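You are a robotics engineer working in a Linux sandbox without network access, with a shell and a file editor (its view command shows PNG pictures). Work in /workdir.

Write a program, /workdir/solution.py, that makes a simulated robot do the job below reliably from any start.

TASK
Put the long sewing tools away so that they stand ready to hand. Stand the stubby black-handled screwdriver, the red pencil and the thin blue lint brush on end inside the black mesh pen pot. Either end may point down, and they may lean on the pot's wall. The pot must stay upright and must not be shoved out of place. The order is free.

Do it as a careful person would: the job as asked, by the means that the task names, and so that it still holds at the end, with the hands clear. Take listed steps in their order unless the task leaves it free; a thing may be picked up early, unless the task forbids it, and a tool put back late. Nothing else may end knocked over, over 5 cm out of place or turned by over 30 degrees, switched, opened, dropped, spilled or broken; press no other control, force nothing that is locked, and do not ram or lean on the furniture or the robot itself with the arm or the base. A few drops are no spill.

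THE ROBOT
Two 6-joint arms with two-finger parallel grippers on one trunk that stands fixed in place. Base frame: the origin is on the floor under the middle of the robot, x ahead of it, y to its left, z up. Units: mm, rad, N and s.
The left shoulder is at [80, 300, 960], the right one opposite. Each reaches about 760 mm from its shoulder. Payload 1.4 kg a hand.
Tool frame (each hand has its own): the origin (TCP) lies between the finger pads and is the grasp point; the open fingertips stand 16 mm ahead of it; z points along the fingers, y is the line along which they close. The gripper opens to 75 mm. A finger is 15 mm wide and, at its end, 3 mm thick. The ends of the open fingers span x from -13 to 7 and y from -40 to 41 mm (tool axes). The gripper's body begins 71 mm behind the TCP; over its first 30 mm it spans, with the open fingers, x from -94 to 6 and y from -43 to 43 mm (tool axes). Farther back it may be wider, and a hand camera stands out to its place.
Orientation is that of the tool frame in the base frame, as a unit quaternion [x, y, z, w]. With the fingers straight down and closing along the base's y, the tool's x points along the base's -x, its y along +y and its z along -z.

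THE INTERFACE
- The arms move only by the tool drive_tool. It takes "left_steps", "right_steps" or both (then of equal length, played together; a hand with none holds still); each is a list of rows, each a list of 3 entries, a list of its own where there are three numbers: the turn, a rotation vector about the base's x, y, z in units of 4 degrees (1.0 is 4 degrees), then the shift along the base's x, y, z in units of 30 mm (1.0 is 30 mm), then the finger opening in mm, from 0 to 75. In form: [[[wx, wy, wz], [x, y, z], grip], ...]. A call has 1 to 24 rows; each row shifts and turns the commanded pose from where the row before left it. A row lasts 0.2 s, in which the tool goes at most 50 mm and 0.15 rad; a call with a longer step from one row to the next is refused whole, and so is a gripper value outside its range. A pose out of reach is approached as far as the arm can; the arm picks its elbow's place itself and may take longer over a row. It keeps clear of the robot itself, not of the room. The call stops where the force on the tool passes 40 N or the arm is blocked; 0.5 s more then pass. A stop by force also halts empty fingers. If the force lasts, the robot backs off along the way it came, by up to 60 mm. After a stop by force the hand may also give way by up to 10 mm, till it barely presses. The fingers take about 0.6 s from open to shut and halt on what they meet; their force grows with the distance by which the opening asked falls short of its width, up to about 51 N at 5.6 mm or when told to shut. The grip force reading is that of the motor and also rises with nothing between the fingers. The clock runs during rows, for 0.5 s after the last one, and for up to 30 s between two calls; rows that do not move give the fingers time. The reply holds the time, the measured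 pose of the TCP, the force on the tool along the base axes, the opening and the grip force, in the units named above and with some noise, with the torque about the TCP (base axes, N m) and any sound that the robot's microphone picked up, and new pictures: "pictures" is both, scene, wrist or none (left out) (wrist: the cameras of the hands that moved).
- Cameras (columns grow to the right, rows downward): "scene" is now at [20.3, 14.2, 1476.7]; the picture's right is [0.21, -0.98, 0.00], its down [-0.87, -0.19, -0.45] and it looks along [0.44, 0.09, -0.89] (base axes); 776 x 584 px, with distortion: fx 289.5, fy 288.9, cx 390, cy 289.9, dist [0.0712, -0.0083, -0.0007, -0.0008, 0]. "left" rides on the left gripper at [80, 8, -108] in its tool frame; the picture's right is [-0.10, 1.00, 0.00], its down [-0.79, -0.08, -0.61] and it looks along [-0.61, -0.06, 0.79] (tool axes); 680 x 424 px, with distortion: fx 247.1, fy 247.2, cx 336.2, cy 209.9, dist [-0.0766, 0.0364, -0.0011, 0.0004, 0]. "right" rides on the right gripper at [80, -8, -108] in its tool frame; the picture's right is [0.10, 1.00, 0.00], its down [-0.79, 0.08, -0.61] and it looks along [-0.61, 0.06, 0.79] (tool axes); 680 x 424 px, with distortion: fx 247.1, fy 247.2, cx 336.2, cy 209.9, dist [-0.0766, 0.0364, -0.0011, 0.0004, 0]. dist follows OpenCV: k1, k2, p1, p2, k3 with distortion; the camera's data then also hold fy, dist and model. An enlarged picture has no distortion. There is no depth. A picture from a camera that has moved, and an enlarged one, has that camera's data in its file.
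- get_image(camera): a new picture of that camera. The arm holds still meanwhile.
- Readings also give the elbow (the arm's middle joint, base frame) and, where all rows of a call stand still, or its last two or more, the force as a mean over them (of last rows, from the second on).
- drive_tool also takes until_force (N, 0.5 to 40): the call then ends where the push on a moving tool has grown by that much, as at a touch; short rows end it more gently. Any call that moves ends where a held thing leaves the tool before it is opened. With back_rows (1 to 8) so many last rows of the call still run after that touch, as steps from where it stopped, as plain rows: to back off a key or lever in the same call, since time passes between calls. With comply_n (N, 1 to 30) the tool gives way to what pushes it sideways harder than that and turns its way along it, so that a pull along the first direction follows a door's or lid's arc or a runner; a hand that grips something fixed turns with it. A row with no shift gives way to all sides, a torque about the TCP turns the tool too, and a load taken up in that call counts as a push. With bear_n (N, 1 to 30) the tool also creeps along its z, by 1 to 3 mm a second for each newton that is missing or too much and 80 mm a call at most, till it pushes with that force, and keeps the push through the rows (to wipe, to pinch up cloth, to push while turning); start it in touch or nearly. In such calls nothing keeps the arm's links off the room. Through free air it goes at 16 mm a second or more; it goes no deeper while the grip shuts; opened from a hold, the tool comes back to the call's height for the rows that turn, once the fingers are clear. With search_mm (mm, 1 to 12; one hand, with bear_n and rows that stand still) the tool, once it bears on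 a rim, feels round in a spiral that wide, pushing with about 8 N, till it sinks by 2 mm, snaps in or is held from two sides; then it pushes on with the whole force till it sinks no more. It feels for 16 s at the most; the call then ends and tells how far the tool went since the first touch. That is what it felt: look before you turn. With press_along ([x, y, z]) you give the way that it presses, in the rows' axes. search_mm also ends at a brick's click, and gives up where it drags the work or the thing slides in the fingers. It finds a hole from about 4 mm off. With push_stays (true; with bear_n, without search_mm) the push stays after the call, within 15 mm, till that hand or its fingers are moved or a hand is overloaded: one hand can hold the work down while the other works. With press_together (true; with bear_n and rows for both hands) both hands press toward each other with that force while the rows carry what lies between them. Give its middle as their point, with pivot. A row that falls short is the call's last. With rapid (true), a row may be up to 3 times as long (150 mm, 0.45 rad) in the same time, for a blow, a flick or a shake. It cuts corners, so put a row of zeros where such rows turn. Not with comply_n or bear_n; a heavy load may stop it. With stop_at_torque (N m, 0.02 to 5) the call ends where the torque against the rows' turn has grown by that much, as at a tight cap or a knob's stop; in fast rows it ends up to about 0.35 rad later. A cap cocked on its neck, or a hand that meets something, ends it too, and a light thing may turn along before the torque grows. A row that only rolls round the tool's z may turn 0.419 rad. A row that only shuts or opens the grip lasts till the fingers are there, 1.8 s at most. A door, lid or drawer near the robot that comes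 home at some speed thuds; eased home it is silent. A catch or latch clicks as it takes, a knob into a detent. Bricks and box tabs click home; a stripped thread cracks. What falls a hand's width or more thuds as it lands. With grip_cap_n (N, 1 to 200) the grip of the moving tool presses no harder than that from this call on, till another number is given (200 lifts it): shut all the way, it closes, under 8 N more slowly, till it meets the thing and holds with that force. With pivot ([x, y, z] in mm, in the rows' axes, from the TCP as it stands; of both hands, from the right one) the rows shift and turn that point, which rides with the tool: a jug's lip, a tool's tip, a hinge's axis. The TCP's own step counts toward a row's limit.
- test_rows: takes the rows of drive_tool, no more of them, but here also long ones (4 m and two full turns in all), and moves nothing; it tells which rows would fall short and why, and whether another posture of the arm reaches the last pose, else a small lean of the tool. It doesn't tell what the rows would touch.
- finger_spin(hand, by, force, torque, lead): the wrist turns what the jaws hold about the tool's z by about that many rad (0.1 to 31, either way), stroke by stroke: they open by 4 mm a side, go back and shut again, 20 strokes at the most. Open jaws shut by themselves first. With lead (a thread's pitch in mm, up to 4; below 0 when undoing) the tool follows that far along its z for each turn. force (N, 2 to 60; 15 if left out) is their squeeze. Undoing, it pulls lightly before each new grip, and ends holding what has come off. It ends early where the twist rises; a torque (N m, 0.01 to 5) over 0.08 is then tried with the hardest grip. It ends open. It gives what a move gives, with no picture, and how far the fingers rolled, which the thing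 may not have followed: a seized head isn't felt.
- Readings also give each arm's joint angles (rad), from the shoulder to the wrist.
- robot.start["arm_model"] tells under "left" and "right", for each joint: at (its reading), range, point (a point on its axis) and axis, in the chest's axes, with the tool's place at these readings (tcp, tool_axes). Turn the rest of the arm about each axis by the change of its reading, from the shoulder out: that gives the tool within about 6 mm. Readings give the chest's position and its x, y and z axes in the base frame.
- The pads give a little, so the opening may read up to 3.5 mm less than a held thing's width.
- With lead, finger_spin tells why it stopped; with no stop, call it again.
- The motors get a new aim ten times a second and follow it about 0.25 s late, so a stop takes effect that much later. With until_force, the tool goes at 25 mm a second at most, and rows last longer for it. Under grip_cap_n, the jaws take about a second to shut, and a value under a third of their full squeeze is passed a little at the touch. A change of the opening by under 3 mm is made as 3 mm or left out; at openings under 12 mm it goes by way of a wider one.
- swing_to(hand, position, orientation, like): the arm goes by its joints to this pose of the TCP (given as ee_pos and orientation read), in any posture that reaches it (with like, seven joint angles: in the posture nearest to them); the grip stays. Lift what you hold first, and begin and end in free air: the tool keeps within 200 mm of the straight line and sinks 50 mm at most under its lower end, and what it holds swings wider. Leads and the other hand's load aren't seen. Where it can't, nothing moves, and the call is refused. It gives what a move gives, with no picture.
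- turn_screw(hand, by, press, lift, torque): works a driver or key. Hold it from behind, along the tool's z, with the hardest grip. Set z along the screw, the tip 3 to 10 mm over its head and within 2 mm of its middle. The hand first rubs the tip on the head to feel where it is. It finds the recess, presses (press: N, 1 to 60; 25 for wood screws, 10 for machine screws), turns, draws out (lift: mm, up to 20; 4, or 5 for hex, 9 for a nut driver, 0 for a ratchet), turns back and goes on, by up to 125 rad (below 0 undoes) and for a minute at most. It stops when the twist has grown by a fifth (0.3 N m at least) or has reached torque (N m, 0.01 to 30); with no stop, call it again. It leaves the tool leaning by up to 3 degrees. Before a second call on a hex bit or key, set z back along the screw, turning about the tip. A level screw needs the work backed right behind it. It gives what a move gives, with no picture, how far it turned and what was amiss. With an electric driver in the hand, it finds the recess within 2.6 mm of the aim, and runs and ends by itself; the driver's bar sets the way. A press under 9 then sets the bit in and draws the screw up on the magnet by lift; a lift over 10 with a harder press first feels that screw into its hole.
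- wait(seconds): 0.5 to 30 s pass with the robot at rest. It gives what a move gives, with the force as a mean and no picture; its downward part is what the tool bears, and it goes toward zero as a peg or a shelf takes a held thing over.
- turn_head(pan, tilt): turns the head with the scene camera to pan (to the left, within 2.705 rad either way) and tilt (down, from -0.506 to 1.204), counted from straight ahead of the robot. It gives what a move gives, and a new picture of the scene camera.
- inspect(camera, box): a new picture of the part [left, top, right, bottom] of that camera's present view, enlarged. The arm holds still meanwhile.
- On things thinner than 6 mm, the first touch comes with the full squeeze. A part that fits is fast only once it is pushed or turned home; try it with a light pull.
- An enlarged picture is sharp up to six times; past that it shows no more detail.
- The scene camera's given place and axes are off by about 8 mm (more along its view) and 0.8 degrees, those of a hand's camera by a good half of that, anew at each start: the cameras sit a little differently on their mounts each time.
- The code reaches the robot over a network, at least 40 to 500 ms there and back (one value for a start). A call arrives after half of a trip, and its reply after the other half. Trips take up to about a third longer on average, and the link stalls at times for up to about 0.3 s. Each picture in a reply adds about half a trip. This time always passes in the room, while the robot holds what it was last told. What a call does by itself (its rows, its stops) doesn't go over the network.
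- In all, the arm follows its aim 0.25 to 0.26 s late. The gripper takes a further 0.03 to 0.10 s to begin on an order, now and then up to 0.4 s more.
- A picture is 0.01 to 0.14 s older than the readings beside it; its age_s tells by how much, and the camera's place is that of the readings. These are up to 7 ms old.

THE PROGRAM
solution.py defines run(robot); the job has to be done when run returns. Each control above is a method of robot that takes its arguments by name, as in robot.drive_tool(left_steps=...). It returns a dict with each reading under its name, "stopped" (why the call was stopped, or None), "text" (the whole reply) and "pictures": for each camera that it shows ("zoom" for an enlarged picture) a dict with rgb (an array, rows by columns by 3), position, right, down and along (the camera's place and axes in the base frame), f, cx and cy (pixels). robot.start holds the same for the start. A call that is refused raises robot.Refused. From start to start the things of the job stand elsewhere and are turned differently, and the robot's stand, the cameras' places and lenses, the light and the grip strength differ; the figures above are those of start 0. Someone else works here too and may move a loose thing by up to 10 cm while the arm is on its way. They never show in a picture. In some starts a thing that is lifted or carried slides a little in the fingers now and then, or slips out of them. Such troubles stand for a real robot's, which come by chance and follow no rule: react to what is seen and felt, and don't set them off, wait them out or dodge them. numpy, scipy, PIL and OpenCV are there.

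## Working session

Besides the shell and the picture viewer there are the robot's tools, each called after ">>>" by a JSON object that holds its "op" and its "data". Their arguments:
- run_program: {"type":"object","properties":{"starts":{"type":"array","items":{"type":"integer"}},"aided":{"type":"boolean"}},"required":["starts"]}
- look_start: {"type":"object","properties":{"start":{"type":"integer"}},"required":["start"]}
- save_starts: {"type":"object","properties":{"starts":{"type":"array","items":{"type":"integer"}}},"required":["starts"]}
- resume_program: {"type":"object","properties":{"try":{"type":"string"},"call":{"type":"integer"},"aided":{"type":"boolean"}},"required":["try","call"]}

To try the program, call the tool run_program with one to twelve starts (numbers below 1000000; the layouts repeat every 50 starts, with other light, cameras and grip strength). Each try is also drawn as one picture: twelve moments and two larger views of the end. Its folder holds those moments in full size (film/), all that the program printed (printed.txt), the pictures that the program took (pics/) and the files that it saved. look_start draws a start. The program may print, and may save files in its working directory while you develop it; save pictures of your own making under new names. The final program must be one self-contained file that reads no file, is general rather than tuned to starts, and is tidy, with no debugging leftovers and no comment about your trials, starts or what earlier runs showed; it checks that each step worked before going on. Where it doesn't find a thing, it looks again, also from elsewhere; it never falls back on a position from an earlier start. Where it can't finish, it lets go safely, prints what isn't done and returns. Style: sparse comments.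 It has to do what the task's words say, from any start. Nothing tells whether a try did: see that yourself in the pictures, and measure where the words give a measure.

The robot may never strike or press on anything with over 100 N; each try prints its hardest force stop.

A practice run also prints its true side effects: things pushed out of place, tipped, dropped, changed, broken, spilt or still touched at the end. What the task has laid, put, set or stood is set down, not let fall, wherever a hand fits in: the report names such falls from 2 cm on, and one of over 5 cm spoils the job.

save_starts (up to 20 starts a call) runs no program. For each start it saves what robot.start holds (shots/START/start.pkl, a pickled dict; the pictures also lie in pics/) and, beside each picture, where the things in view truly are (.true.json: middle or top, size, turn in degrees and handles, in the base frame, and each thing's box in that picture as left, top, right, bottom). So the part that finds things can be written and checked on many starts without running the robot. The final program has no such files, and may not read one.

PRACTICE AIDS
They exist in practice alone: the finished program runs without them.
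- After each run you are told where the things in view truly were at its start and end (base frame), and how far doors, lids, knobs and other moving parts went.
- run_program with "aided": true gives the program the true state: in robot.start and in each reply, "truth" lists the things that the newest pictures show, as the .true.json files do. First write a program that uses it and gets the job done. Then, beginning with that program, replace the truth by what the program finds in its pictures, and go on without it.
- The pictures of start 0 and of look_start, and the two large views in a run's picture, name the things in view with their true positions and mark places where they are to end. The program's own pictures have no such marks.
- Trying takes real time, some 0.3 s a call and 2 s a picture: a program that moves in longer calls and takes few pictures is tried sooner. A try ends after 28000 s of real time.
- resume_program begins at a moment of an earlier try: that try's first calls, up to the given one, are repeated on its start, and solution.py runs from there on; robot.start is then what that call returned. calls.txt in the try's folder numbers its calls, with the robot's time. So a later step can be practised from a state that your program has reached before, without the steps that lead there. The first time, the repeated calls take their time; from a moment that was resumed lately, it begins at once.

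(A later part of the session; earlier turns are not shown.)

```bash
cd /workdir && ls -la . src dev | head -100 && wc -l src/*.py
```

```text
.:
total 108
drwxr-xr-x 10 agent agent  4096 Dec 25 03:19 .
drwxr-xr-x 22 root  root   4096 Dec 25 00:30 ..
drwxr-xr-x  2 agent agent  4096 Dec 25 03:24 dev
drwxr-xr-x  2 agent agent  4096 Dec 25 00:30 pics
drwxr-xr-x 21 agent agent  4096 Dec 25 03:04 runs
drwxr-xr-x 32 agent agent  4096 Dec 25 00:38 shots
-rw-r--r--  1 agent agent 66737 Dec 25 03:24 solution.py
drwxr-xr-x  2 agent agent  4096 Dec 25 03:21 src
drwxr-xr-x  2 agent agent  4096 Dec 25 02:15 src_v1
drwxr-xr-x  2 agent agent  4096 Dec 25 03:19 src_v2
drwxr-xr-x  3 agent agent  4096 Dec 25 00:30 start0

dev:
total 9724
drwxr-xr-x  2 agent agent    4096 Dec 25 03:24 .
drwxr-xr-x 10 agent agent    4096 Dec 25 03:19 ..
-rw-r--r--  1 agent agent    2624 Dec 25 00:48 align.py
-rw-r--r--  1 agent agent    3367 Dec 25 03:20 bench.py
-rw-r--r--  1 agent agent     271 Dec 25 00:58 build.py
-rw-r--r--  1 agent agent     631 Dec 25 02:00 calls.py
-rw-r--r--  1 agent agent    1701 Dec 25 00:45 common.py
-rw-r--r--  1 agent agent   60047 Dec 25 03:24 core.py
-rw-r--r--  1 agent agent   56364 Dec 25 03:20 core_v2.py
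-rw-r--r--  1 agent agent     455 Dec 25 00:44 e1.py
-rw-r--r--  1 agent agent     305 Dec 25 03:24 ed.py
-rw-r--r--  1 agent agent    3286 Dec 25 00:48 fitcam.py
-rw-r--r--  1 agent agent    6688 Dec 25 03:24 hook.py
-rw-r--r--  1 agent agent    1663 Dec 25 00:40 ik.py
-rw-r--r--  1 agent agent    1310 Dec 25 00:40 kin.py
-rw-r--r--  1 agent agent     637 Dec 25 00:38 ls.py
-rw-r--r--  1 agent agent 3119162 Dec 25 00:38 m0.png
-rw-r--r--  1 agent agent 3213277 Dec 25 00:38 m1.png
-rw-r--r--  1 agent agent     400 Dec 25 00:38 mont.py
-rw-r--r--  1 agent agent    1469 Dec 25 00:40 reach.py
-rw-r--r--  1 agent agent     757 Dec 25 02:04 replay.py
-rw-r--r--  1 agent agent     952 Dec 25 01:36 rv.py
-rw-r--r--  1 agent agent  774323 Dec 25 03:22 t.png
-rw-r--r--  1 agent agent     693 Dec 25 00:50 t1.py
-rw-r--r--  1 agent agent     608 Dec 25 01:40 t10.py
-rw-r--r--  1 agent agent    1205 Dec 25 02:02 t11.py
-rw-r--r--  1 agent agent     808 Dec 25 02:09 t12.py
-rw-r--r--  1 agent agent    1159 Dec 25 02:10 t13.py
-rw-r--r--  1 agent agent    1100 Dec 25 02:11 t14.py
-rw-r--r--  1 agent agent     825 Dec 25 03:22 t15.py
-rw-r--r--  1 agent agent     564 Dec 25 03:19 t16.py
-rw-r--r--  1 agent agent 2568201 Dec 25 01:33 t2.png
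-rw-r--r--  1 agent agent     951 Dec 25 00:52 t2.py
-rw-r--r--  1 agent agent    1593 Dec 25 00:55 t3.py
-rw-r--r--  1 agent agent     789 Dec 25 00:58 t4.py
-rw-r--r--  1 agent agent     897 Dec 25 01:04 t5.py
-rw-r--r--  1 agent agent     400 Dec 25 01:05 t6.py
-rw-r--r--  1 agent agent     730 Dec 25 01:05 t7.py
-rw-r--r--  1 agent agent    2399 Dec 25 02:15 t8.py
-rw-r--r--  1 agent agent     556 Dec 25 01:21 t9.py
-rw-r--r--  1 agent agent     837 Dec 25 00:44 tile.py
-rw-r--r--  1 agent agent    1981 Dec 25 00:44 truecam.py

src:
total 72
drwxr-xr-x  2 agent agent  4096 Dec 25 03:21 .
drwxr-xr-x 10 agent agent  4096 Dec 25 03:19 ..
-rw-r--r--  1 agent agent  9353 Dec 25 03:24 a_geo.py
-rw-r--r--  1 agent agent 14834 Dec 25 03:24 b_see.py
-rw-r--r--  1 agent agent 12076 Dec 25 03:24 c_plan.py
-rw-r--r--  1 agent agent  8071 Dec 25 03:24 d_arm.py
-rw-r--r--  1 agent agent 15713 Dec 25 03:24 e_job.py
  274 src/a_geo.py
  296 src/b_see.py
  261 src/c_plan.py
  165 src/d_arm.py
  316 src/e_job.py
 1312 total
```

```bash
cd /workdir && cat src/a_*.py
```

```text
"""Stand the screwdriver, the lint brush and the pencil in the pen pot (mm, rad, base frame)."""
import copy
import itertools
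from collections import Counter
from dataclasses import dataclass, field, replace

import cv2
import numpy as np
from scipy.spatial.transform import Rotation

X, Y, Z = np.eye(3)
DEG = np.pi / 180
SIDES = ("left", "right")
TABLE = 780.0
POT_FLOOR, POT_RIM = TABLE + 4, TABLE + 98
POT_INNER, POT_OUTER = 37.0, 40.5


def turn(vector):
    return Rotation.from_rotvec(vector).as_matrix()


def rotvec(matrix):
    return Rotation.from_matrix(matrix).as_rotvec()


def norm(v):
    return np.linalg.norm(v, axis=-1)


def unit(v):
    return v / np.maximum(norm(v), 1e-9)[..., None]


def heading(yaw, slope=0.0):
    yaw, slope = np.broadcast_arrays(yaw, slope)
    return np.stack([np.cos(yaw) * np.cos(slope), np.sin(yaw) * np.cos(slope), np.sin(slope)], -1)


def bearing(v):
    return np.arctan2(v[..., 1], v[..., 0])


def wrap(angle):
    return (angle + np.pi) % (2 * np.pi) - np.pi


def ramp(value, low, high):
    return np.clip((value - low) / (high - low), 0, 1)


def grid(*axes):
    return np.stack(np.meshgrid(*axes, indexing="ij"), -1).reshape(-1, len(axes)).astype(float)


def span(half, step):
    return np.arange(-half, half + step / 2, step)


def maximise(score, start, spread, rounds=14, size=160):
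    """Cross-entropy search; score takes a batch of parameter rows."""
    rng = np.random.default_rng(0)
    mean, cov = np.array(start, float), np.diag(np.square(spread, dtype=float))
    best = mean
    for _ in range(rounds):
        rows = rng.multivariate_normal(mean, cov, size, method="eigh")
        rows[0], rows[1] = best, mean
        values = score(rows)
        elite = rows[np.argsort(-values)[:size // 8]]
        best = elite[0]
        cov = 0.25 * cov + 0.75 * (elite - mean).T @ (elite - mean) / len(elite)
        mean = elite.mean(0)
    return best, values.max()


@dataclass
class Pose:
    p: np.ndarray
    R: np.ndarray

    def place(self, local):
        return self.p + local @ self.R.T

    def local(self, points):
        return (points - self.p) @ self.R

    def shifted(self, by):
        return Pose(self.p + by, self.R)

    def turned(self, rotation, about):
        return Pose(about + rotation @ (self.p - about), rotation @ self.R)

    def steps_to(self, goal, step, angle):
        rotation = rotvec(goal.R @ self.R.T)
        count = int(max(norm(goal.p - self.p) / step, norm(rotation) / angle)) + 1
        return [Pose(self.p + share * (goal.p - self.p), turn(share * rotation) @ self.R)
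                for share in np.arange(1, count + 1) / count]


@dataclass
class Rod:
    """A tool's middle and its direction toward the working end."""
    c: np.ndarray
    d: np.ndarray

    def at(self, station):
        return self.c + np.multiply.outer(station, self.d)

    def shifted(self, by):
        return Rod(self.c + by, self.d)

    def carried(self, hand):
        return Rod(hand.place(self.c), hand.R @ self.d)

    def within(self, hand):
        return Rod(hand.local(self.c), self.d @ hand.R)


# ---------------------------------------------------------------- arm and hand

UPPER_ARM, FOREARM, WRIST_LINK = 264.0, np.array([245.0, 0, 60]), 74.0
FOREARM_BEND = np.arctan2(FOREARM[2], FOREARM[0])
WRIST_TO_TCP = np.array([44.0, 0, 166.3])
TOOL_AT_ZERO = np.column_stack([-Z, Y, X])
STRETCH = 505.0  # from shoulder to wrist; a straighter arm shakes and misreads its force
JOINT_LOW = np.array([-2.5, -1.53, -np.inf, -1.536, -1.45, -2.06])
JOINT_HIGH = np.array([2.5, 2.05, 3.0, 1.536, 1.45, 2.06])
FINGER_FRONT, FINGER_HEEL, FINGER_END = 6.0, -4.0, 16.0


def outward(side):
    return 1 if side == "left" else -1


def arm_root(side):
    return np.array([60.0, 300.0 * outward(side), 960.0])


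def spin(axis, angle):
    c, s = np.cos(angle), np.sin(angle)
    i, j = (axis + 1) % 3, (axis + 2) % 3
    matrix = np.eye(3)
    matrix[i, i], matrix[i, j], matrix[j, i], matrix[j, j] = c, -s, s, c
    return matrix


def forward(side, q):
    frame = spin(2, q[0])
    point = arm_root(side) + 20 * frame[:, 0]
    for angle, link in ((q[1], UPPER_ARM * Z), (q[2] - np.pi / 2, FOREARM), (q[3], WRIST_LINK * X)):
        frame = frame @ spin(1, angle)
        point = point + frame @ link
    R = frame @ spin(2, q[4]) @ spin(0, q[5]) @ TOOL_AT_ZERO
    return Pose(point + R @ WRIST_TO_TCP, R)


def inverse(side, pose):
    """Joint angles; a pose beyond reach gives a straight elbow."""
    v = pose.p - pose.R @ WRIST_TO_TCP - arm_root(side)
    yaw = bearing(v)
    frame = spin(2, -yaw) @ pose.R @ TOOL_AT_ZERO.T
    swing = np.arcsin(np.clip(frame[1, 0], -1, 1))
    pitch = np.arctan2(-frame[2, 0], frame[0, 0])
    frame = spin(2, -swing) @ spin(1, -pitch) @ frame
    r = np.hypot(v[0], v[1]) - 20 - WRIST_LINK * np.cos(pitch)
    h = v[2] + WRIST_LINK * np.sin(pitch)
    a, b, d = UPPER_ARM, norm(FOREARM), np.hypot(r, h)
    shoulder = np.arctan2(r, h) - np.arccos(np.clip((a * a + d * d - b * b) / (2 * a * d), -1, 1))
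    elbow = np.arccos(np.clip((d * d - a * a - b * b) / (2 * a * b), -1, 1)) + FOREARM_BEND
    wrist = pitch - shoulder - elbow + np.pi / 2
    return np.array([yaw, shoulder, elbow, wrist, swing, np.arctan2(frame[2, 1], frame[1, 1])])


def joint_room(side, *poses):
    """The least margin to a joint's limit, in rad; 20 mm short of full stretch count as 0.1."""
    q = np.array([inverse(side, pose) for pose in poses])
    stretch = norm(UPPER_ARM * X + norm(FOREARM) * heading(q[:, 2] - FOREARM_BEND))
    return min((q - JOINT_LOW).min(), (JOINT_HIGH - q).min(), (STRETCH - stretch.max()) / 200)


def hand_axes(yaw, pitch, lean=0.0):
    """Fingers down with the tool's x toward yaw, then pitched that way and leant sideways."""
    d = heading(yaw)
    return np.column_stack([d, np.cross(d, Z), -Z]) @ spin(0, lean) @ spin(1, pitch)


def finger_back(z):
    return np.interp(z, [-48, -40, -32, FINGER_END], [-95, -68, -52, FINGER_HEEL])


def finger_thickness(z):
    return np.interp(z, [-58, -14, FINGER_END], [22, 6, 2])


def finger_points(opening, heights, across=2):
    z, share = grid(heights, np.linspace(0, 1, across)).T
    x = FINGER_FRONT + share * (finger_back(z) - FINGER_FRONT)
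    return [np.vstack([np.column_stack([x, sign * (opening / 2 + thick), z]) for thick in (0 * z, finger_thickness(z))])
            for sign in (-1, 1)]


def hand_balls(opening):
    """The hand as rows of (x, y, z, radius) in the tool frame."""
    fingers = np.vstack(finger_points(opening, [16, 8, 0, -8, -16, -24, -32, -40, -48, -62], 4))
    parts = [(fingers, 0), (grid([-95, -60, -25, 7], [-47, 0, 47], [-65, -100]), 0),
             (grid([-44], [0], [-110, -140]), 34), (grid([-44], [0], [-190]), 62),
             (grid([0, 25, 50], [0], [-120]), 14), (grid([82], [0], [-118]), 25)]
    return np.vstack([np.column_stack([points, np.full(len(points), radius)]) for points, radius in parts])


# ---------------------------------------------------------------- the tools

RED, BLUE, DARK, SEEN = range(4)


@dataclass(eq=False)
class Tool:
    name: str
    profile: list        # (station, radius) along the axis
    marks: list          # (from, to, colour, weight); a negative weight means "not this colour"
    axis_height: float   # when it lies on the table
    holds: list          # stations to hold it by for the pot; the farther end goes down
    pitches: list        # of the hand for such a hold, in degrees, the best first
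    handles: list        # stations to hold it by for a move on the table, the best first

    @property
    def half(self):
        return self.profile[-1][0]

    @property
    def fat(self):
        return self.axis_height > 10

    @property
    def rest(self):
        """The station on which it lies."""
        return -30.0 if self.fat else 0.0

    def resting(self, rod, table=TABLE):
        return rod.shifted((table + self.axis_height - rod.at(self.rest)[2]) * Z)

    def radius(self, station):
        return np.interp(station, *zip(*self.profile))

    def balls(self, rod):
        first = self.profile[0][0] + (12 if self.fat else 0)
        stations = np.linspace(first, self.half, int(self.half / 3))
        return np.column_stack([rod.at(stations), self.radius(stations)])


SCREWDRIVER = Tool(
    "screwdriver",
    [(-47, 4), (-43, 12), (-38, 16.5), (-34, 17.5), (-21, 17), (-11, 15), (-4, 12.3), (2, 13.5), (6, 11),
     (6.5, 3), (43, 3), (47, 1.5)],
    [(-45, 5, DARK, 1.0), (-62, -54, DARK, -1.0), (32, 45, DARK, 1.5), (48, 55, DARK, -1.0)],
    16.5, [31], [28, 22], [-27])
BRUSH = Tool(
    "lint brush",
    [(-59, 2.8), (0, 3.6), (41, 3.7), (59, 5)],
    [(-58.5, 27.5, BLUE, 1.0), (-68, -60, BLUE, -1.0), (29, 39, BLUE, -1.0), (29, 39, DARK, -1.0),
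     (42, 58, DARK, 1.0), (60, 68, DARK, -1.0)],
    3.6, [-45], [25, 18, 10], [5, -20, 20, -45])
PENCIL = Tool(
    "pencil",
    [(-86, 3.5), (70.5, 3.7), (86, 1)],
    [(-63.5, 70.5, RED, 1.0), (-85.5, -77, RED, 0.7), (-76, -65, RED, -1.0), (72, 84, RED, -1.0)],
    3.6, [-52, 54], [25, 18, 10, 2], [0, -25, 25, -50, 55])
TOOLS = (SCREWDRIVER, BRUSH, PENCIL)


def lower_end(tool, held):
    """Which end of a held tool goes down (1: the working end), and where that end is in the tool frame."""
    way = 1 if held.d[0] > 0 else -1
    return way, held.at(way * tool.half)
```

```bash
cd /workdir && cat src/b_*.py
```

```text
# ---------------------------------------------------------------- seeing

def camera_of(picture):
    u, _, vt = np.linalg.svd(np.column_stack([picture[k] for k in ("right", "down", "along")]))
    return Pose(np.array(picture["position"], float), u @ vt)


class View:
    """A picture as maps of colour evidence (-0.5 to 0.5, and 0 where hidden), with its camera."""

    def __init__(self, picture, distance):
        self.camera = camera_of(picture)
        self.focal = np.array([picture["f"], picture.get("fy", picture["f"])])
        self.centre = np.array([picture["cx"], picture["cy"]])
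        self.dist = picture.get("dist")
        self.image = cv2.GaussianBlur(picture["rgb"].astype(np.float32), (0, 0), 0.6)
        self.maps = self._evidence(self.image, picture["f"] / distance)
        self.size = np.array(picture["rgb"].shape[1::-1])

    @staticmethod
    def _evidence(image, pixels_per_mm):
        def filtered(operation, reach):
            size = 2 * int(reach * pixels_per_mm + 0.2) + 1
            return cv2.morphologyEx(image, operation, cv2.getStructuringElement(cv2.MORPH_ELLIPSE, (size, size)))

        no_mesh, no_glare = filtered(cv2.MORPH_CLOSE, 1.2), filtered(cv2.MORPH_OPEN, 3.0)
        level = no_mesh.sum(2)
        low, high = np.percentile(level, [78, 92])
        table = np.median(no_mesh[(level >= low) & (level <= high)], 0) + 1
        r, g, b = np.moveaxis(np.stack([no_mesh, no_glare]) / table, 3, 0)
        red = ramp((r - g - np.maximum(g - b, 0)) / (r + 0.15), 0.1, 0.35).max(0)
        blue = ramp((b - r) / (b + 0.08), 0.12, 0.3).max(0)
        dark = ramp(no_mesh.max(2) / table.max(), 0.72, 0.24) * (1 - 0.7 * np.maximum(red, blue))
        return np.dstack([red - 0.5, blue - 0.5, dark - 0.5, np.ones_like(dark)]).astype(np.float32)

    def show_change(self, earlier):
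        """Replaces every colour's evidence by that of a change since an earlier picture of the same part."""
        now, then = self.image + 20, earlier.image + 20
        ratio = np.log(now / then)
        change = cv2.GaussianBlur(norm(ratio - np.median(ratio, axis=(0, 1))), (0, 0), 1.0)
        self.maps[..., :SEEN] = ramp(change, 0.2, 0.7)[..., None] - 0.5

    def project(self, points):
        q = self.camera.local(points)
        depth = np.maximum(q[..., 2], 1e-3)
        x, y = np.clip(q[..., 0] / depth, -9, 9), np.clip(q[..., 1] / depth, -9, 9)
        if self.dist is not None:
            k1, k2, p1, p2 = self.dist[:4]
            r = np.minimum(x * x + y * y, 3.5)
            gain = 1 + k1 * r + k2 * r * r
            x, y = (x * gain + 2 * p1 * x * y + p2 * (r + 2 * x * x),
                    y * gain + 2 * p2 * x * y + p1 * (r + 2 * y * y))
        return np.stack([x, y], -1) * self.focal + self.centre

    def sample(self, points):
        pixels = self.project(points.reshape(-1, 3)).astype(np.float32)
        block = np.resize(pixels, (len(pixels) // 256 + 1, 256, 2))
        found = cv2.remap(self.maps, block, None, cv2.INTER_LINEAR)
        return found.reshape(-1, 4)[:len(pixels)].reshape(points.shape[:-1] + (4,))

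    def hide(self, points, margin=2):
        mask = np.zeros(self.maps.shape[:2], np.uint8)
        hull = cv2.convexHull(np.round(self.project(points)).astype(np.int32))
        cv2.fillConvexPoly(mask, hull, 1)
        cv2.polylines(mask, [hull], True, 1, 2 * margin + 1)
        self.maps[mask > 0] = 0

    def hide_hand(self, hand, opening, margin=2):
        for heights in ([16, -14], [-14, -32], [-32, -48, -62]):
            for points in finger_points(opening, heights):
                self.hide(hand.place(points), margin)
        reach = max(47, opening / 2 + 22)
        self.hide(hand.place(grid([-95, 7], [-reach, reach], [-60, -100])), margin)
        self.hide(hand.place(grid([-75, -13], [-31, 31], [-100, -150])), margin)

    def hide_tool(self, tool, rod, margin=3.0):
        around = unit(grid([-1, 0, 1], [-1, 0, 1], [-1, 0, 1]))
        balls = tool.balls(rod)
        for part in np.array_split(balls, 4):
            self.hide((part[:, None, :3] + (part[:, None, 3:] + margin) * around).reshape(-1, 3), 4)


def tool_contrast(view, tool, centres, axes, blur=0.0):
    """For each pose and station: how the station stands out in its colour, whether it is seen, its weight."""
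    parts = []
    for low, high, colour, weight in tool.marks:
        edges = np.linspace(low, high, int((high - low) / (3 + blur)) + 2)
        parts += [(s, colour, weight * (edges[1] - edges[0])) for s in (edges[1:] + edges[:-1]) / 2]
    stations, colours, weights = np.array(parts).T
    radius = np.where(weights > 0, tool.radius(stations), 3.0)[:, None]
    inner = radius * np.array([-0.8, -0.4, 0, 0.4, 0.8])
    outer = radius * np.array([1.05, 1.3]) + blur + np.array([1.0, 2.5])
    sight = centres - view.camera.p
    across = unit(np.cross(axes, sight))
    past_near_end = (np.abs(stations) > tool.half) & (stations * (axes * sight).sum(1, keepdims=True) < 0)
    skin = np.where(past_near_end, -0.7, 0.7) * tool.radius(stations)
    middle = centres[:, None] + stations[:, None] * axes[:, None] + skin[..., None] * np.cross(axes, across)[:, None]
    found = view.sample(middle[:, :, None] + np.hstack([inner, outer, -outer])[..., None] * across[:, None, None])
    own = np.take_along_axis(found, colours.astype(int)[None, :, None, None], 3)[..., 0]
    steps = own[..., :5].mean(2) - np.stack([own[..., 5:7].mean(2), own[..., 7:].mean(2)])
    return np.maximum(steps.min(0), 0) + np.minimum(steps.max(0), 0), found[..., :5, SEEN].mean(2), weights


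def tool_agreement(view, tool, centres, axes, blur=0.0):
    """About the length, in mm, over which the picture agrees with each pose."""
    contrast, seen, weights = tool_contrast(view, tool, centres, axes, blur)
    return ((contrast - 0.15 * (weights > 0)) * seen) @ weights


def broadside(view, centres, axes):
    return norm(np.cross(axes, unit(centres - view.camera.p)))


def tool_score(view, tool, centres, axes, blur=0.0):
    return tool_agreement(view, tool, centres, axes, blur) * broadside(view, centres, axes)


def tool_quality(view, tool, rod):
    """Mean contrast of the visible stations, and the share of the tool that they make up."""
    contrast, seen, weights = tool_contrast(view, tool, rod.c[None], rod.d[None])
    shown = seen[0] * np.maximum(weights, 0)
    return contrast[0] @ shown / max(shown.sum(), 1), shown.sum() / np.maximum(weights, 0).sum()


def is_plain(view, tool, rod, least_contrast, least_share):
    contrast, share = tool_quality(view, tool, rod)
    return contrast > least_contrast and share > least_share


def in_batches(score, rows, size=500):
    return np.concatenate([score(rows[i:i + size]) for i in range(0, len(rows), size)])


def pot_score(view, feet, blur=0.0):
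    """Contrast of the rim and of the outline of the base, 1 at best, for each foot point."""
    radial = heading(np.arange(40) * 9 * DEG)
    total = 0
    for height, is_rim in ((94.7, True), (4.0, False)):
        middle = feet[:, None] + height * Z + 38.7 * radial
        normal = unit(np.cross(np.cross(Z, radial), middle - view.camera.p))
        sideways = (normal * radial).sum(2, keepdims=True)
        normal = normal * np.sign(sideways)
        half = np.hypot(1.9 * sideways, 3.6 * normal[..., 2:])
        beyond = half + blur + np.array([1.0, 2.5])
        if is_rim:
            offsets = np.concatenate([half * np.array([-0.7, -0.25, 0.25, 0.7]), beyond, -beyond], 2)
        else:
            steps = blur + np.array([0.7, 1.5, 2.5, 4.0])
            offsets = np.concatenate([half - steps, half + steps], 2)
        dark = view.sample(middle[:, :, None] + offsets[..., None] * normal[:, :, None])[..., DARK]
        total = total + (dark[..., :4].mean(2) - dark[..., 4:].mean(2)).mean(1) * (0.7 if is_rim else 0.3)
    return total


def fit_mount(view, hand, opening):
    """How far the hand's camera sits from its stated place (tool axes), from the outline of the fingers."""
    z = np.linspace(14, -40, 16)
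    edge, out = [], []
    for sign in (-1, 1):
        edge += [np.column_stack([FINGER_FRONT + 0 * z, sign * (opening / 2 + finger_thickness(z)), z]),
                 np.column_stack([finger_back(z), sign * opening / 2 + 0 * z, z])[:12],
                 np.tile([FINGER_FRONT, sign * (opening / 2 + 1), FINGER_END], (4, 1))]
        out += [np.tile(sign * Y, (16, 1)), np.tile(-sign * Y, (12, 1)), np.tile([0.8, 0, 0.6], (4, 1))]
    edge, out = np.vstack(edge), np.vstack(out)

    def score(rows, steps):
        probes = edge[:, None] + np.concatenate([-steps, steps])[:, None] * out[:, None]
        dark = view.sample(hand.place(probes - rows[:, None, None]))[..., DARK]
        return (dark[..., :len(steps)].mean(2) - dark[..., len(steps):].mean(2)).mean(1)

    rows = grid(span(14, 2), span(14, 2), span(14, 2))
    start = rows[in_batches(lambda r: score(r, np.array([1.0, 2.5, 4.0])), rows).argmax()]
    return maximise(lambda r: score(r, np.array([0.4, 1.0, 1.8])), start, [2, 1, 2])


def table_spots(middle, half_x, half_y, step, height):
    return grid(middle[0] + span(half_x, step), middle[1] + span(half_y, step), [height])


def fit_lying(view, tool, rod):
    """Refines the pose of a lying tool."""
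    along, shown = heading(bearing(rod.d)), broadside(view, rod.c, rod.d)
    spread = np.array([4 / max(shown, 0.4) ** 1.5, 4, 4 / tool.half, 3 * DEG])

    def poses(rows):
        axes = heading(bearing(rod.d) + rows[:, 2], np.clip(rows[:, 3], -14 * DEG, 14 * DEG))
        return rod.at(tool.rest) + rows[:, :1] * along + rows[:, 1:2] * np.cross(Z, along) - tool.rest * axes, axes

    def score(rows):
        return (shown * tool_agreement(view, tool, *poses(rows)) - 0.1 * (rows[:, 0] / spread[0]) ** 2
                - (40 if tool.fat else 150) * rows[:, 3] ** 2)

    row, best = maximise(score, np.zeros(4), spread, 16)
    return Rod(*(part[0] for part in poses(row[None]))), best


def find_lying(view, tool, spots, yaws):
    """The pose that is most like the tool with its middle at one of the spots, and its score."""
    colour = tool.marks[0][2]
    ring = spots[:, None] + (2 * tool.radius(0) + 3) * heading(np.arange(12) * 30 * DEG)
    stands_out = view.sample(spots)[:, colour] - view.sample(ring)[..., colour].mean(1)
    rows = grid(np.argsort(-stands_out)[:400], np.arange(*yaws, (10 if tool.fat else 4) * DEG))
    centres, axes = spots[rows[:, 0].astype(int)], heading(rows[:, 1])
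    scores = in_batches(lambda i: tool_score(view, tool, centres[i], axes[i], 2.5), np.arange(len(rows)))
    fits = []
    for _ in range(3):
        best = scores.argmax()
        fits.append(fit_lying(view, tool, Rod(centres[best], axes[best])))
        scores[(norm(centres - centres[best]) < 25) & (axes @ axes[best] > 0.8)] = -np.inf
    return max(fits, key=lambda fit: fit[1])


def fit_pot(view, foot, spread):
    row, score = maximise(lambda rows: pot_score(view, foot + rows), np.zeros(3), spread)
    return foot + row, score


def find_pot(view, spots):
    """The middle of the pot's foot, near one of the spots, and its score."""
    scores = in_batches(lambda feet: pot_score(view, feet, 3.0), spots)
    return fit_pot(view, spots[scores.argmax()], [3, 3, 3 if np.ptp(spots[:, 2]) else 0])


def hide_rim(view, foot):
    around = heading(np.arange(25) * 15 * DEG)
    for pair in zip(around, around[1:]):
        view.hide(foot + np.vstack([r * np.array(pair) + h * Z for r in (POT_INNER, POT_OUTER) for h in (91, 98)]), 1)


def hide_pot(view, foot, height=POT_RIM - TABLE):
    around = POT_OUTER * heading(np.arange(24) * 15 * DEG)
    view.hide(foot + np.vstack([around, around + height * Z]))


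def find_handle(view, foot):
    """The screwdriver as it leans in the pot, from the round top of its handle; None if there is none."""
    view = copy.deepcopy(view)
    hide_pot(view, foot, 8)
    first = unit(np.cross(foot - view.camera.p, Z))
    angles = np.linspace(-20, 200, 23)[:, None] * DEG
    out = np.cos(angles) * first + np.sin(angles) * unit(np.cross(first, foot - view.camera.p))
    spots = grid(span(21, 1.5), span(21, 1.5), [81])
    spots = spots[norm(spots[:, :2]) < 21]
    probes = out[:, None] * np.array([5, 11, 15, 19, 21.5])[:, None]
    found = view.sample(foot + spots[:, None, None] + probes)
    dark = found[..., DARK]
    scores = ((dark[..., :3].mean(2) - dark[..., 3:].mean(2)) * found[..., 2, SEEN]).mean(1)
    top = spots[scores.argmax()]
    down = unit((POT_FLOOR - TABLE) * Z - 0.5 * top * (X + Y) - top)
    return Rod(foot + top + 32 * down, down) if scores.max() > 0.2 else None, scores.max()


def find_standing(view, tool, way, foot):
    """The tool as it leans in the pot with that end down (1: the working end), or None; and its score."""
    if tool.fat:
        return find_handle(view, foot)
    room = POT_INNER - 3

    def poses(rows):
        low = np.column_stack([rows[:, :2], np.full(len(rows), POT_FLOOR - TABLE)])
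        up = unit(np.column_stack([rows[:, 2:] - rows[:, :2], np.full(len(rows), POT_RIM - POT_FLOOR)]))
        return foot + low + tool.half * up, -way * up

    def score(rows, blur=0.0):
        outside = np.maximum(norm(rows[:, :2]) - room, 0) + np.maximum(norm(rows[:, 2:]) - room, 0)
        return tool_score(view, tool, *poses(rows), blur) - outside

    rows = grid(*[span(33, 6)] * 4)
    rows = rows[np.maximum(norm(rows[:, :2]), norm(rows[:, 2:])) < room]
    row, best = maximise(score, rows[in_batches(lambda r: score(r, 2.0), rows).argmax()], [4, 4, 4, 4])
    rod = Rod(*(part[0] for part in poses(row[None])))
    return rod if best > 7 else None, best


def fit_carried(view, tool, held, hand):
    """From the change in the head's view: how the tool sits in the fingers, the hand's offset, and the score."""
    way, _ = lower_end(tool, held)
    marks = [(max(tool.half - 90, -20), tool.half - 1, 1.0), (tool.half + 2, tool.half + 14, -1.0)]
    outline = replace(tool, marks=[(*sorted((way * a, way * b)), DARK, weight) for a, b, weight in marks])
    station = (FINGER_END * Z - held.c) @ held.d
    spread = np.array([3.5, 3.5, 5.0, (9 if tool.fat else 4) * DEG])

    def in_hand(rows):
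        axes = Rotation.from_rotvec(rows[:, 3:] * Y).apply(held.d)
        return held.at(station) + (rows[:, 2:3] - station) * axes, axes

    def score(rows, blur=0.0):
        centres, axes = in_hand(rows)
        centres = hand.place(centres) + rows[:, :1] * X + rows[:, 1:2] * Y
        return tool_score(view, outline, centres, axes @ hand.R.T, blur) - np.log1p((rows / spread) ** 2).sum(1)

    rows = grid(span(6, 6), span(9, 3), span(24, 6), span(5, 0.4) * spread[3])
    row, best = maximise(score, rows[in_batches(lambda r: score(r, 1.0), rows).argmax()], 0.6 * spread, 20)
    return Rod(*(part[0] for part in in_hand(row[None]))), row[0] * X + row[1] * Y, best
```

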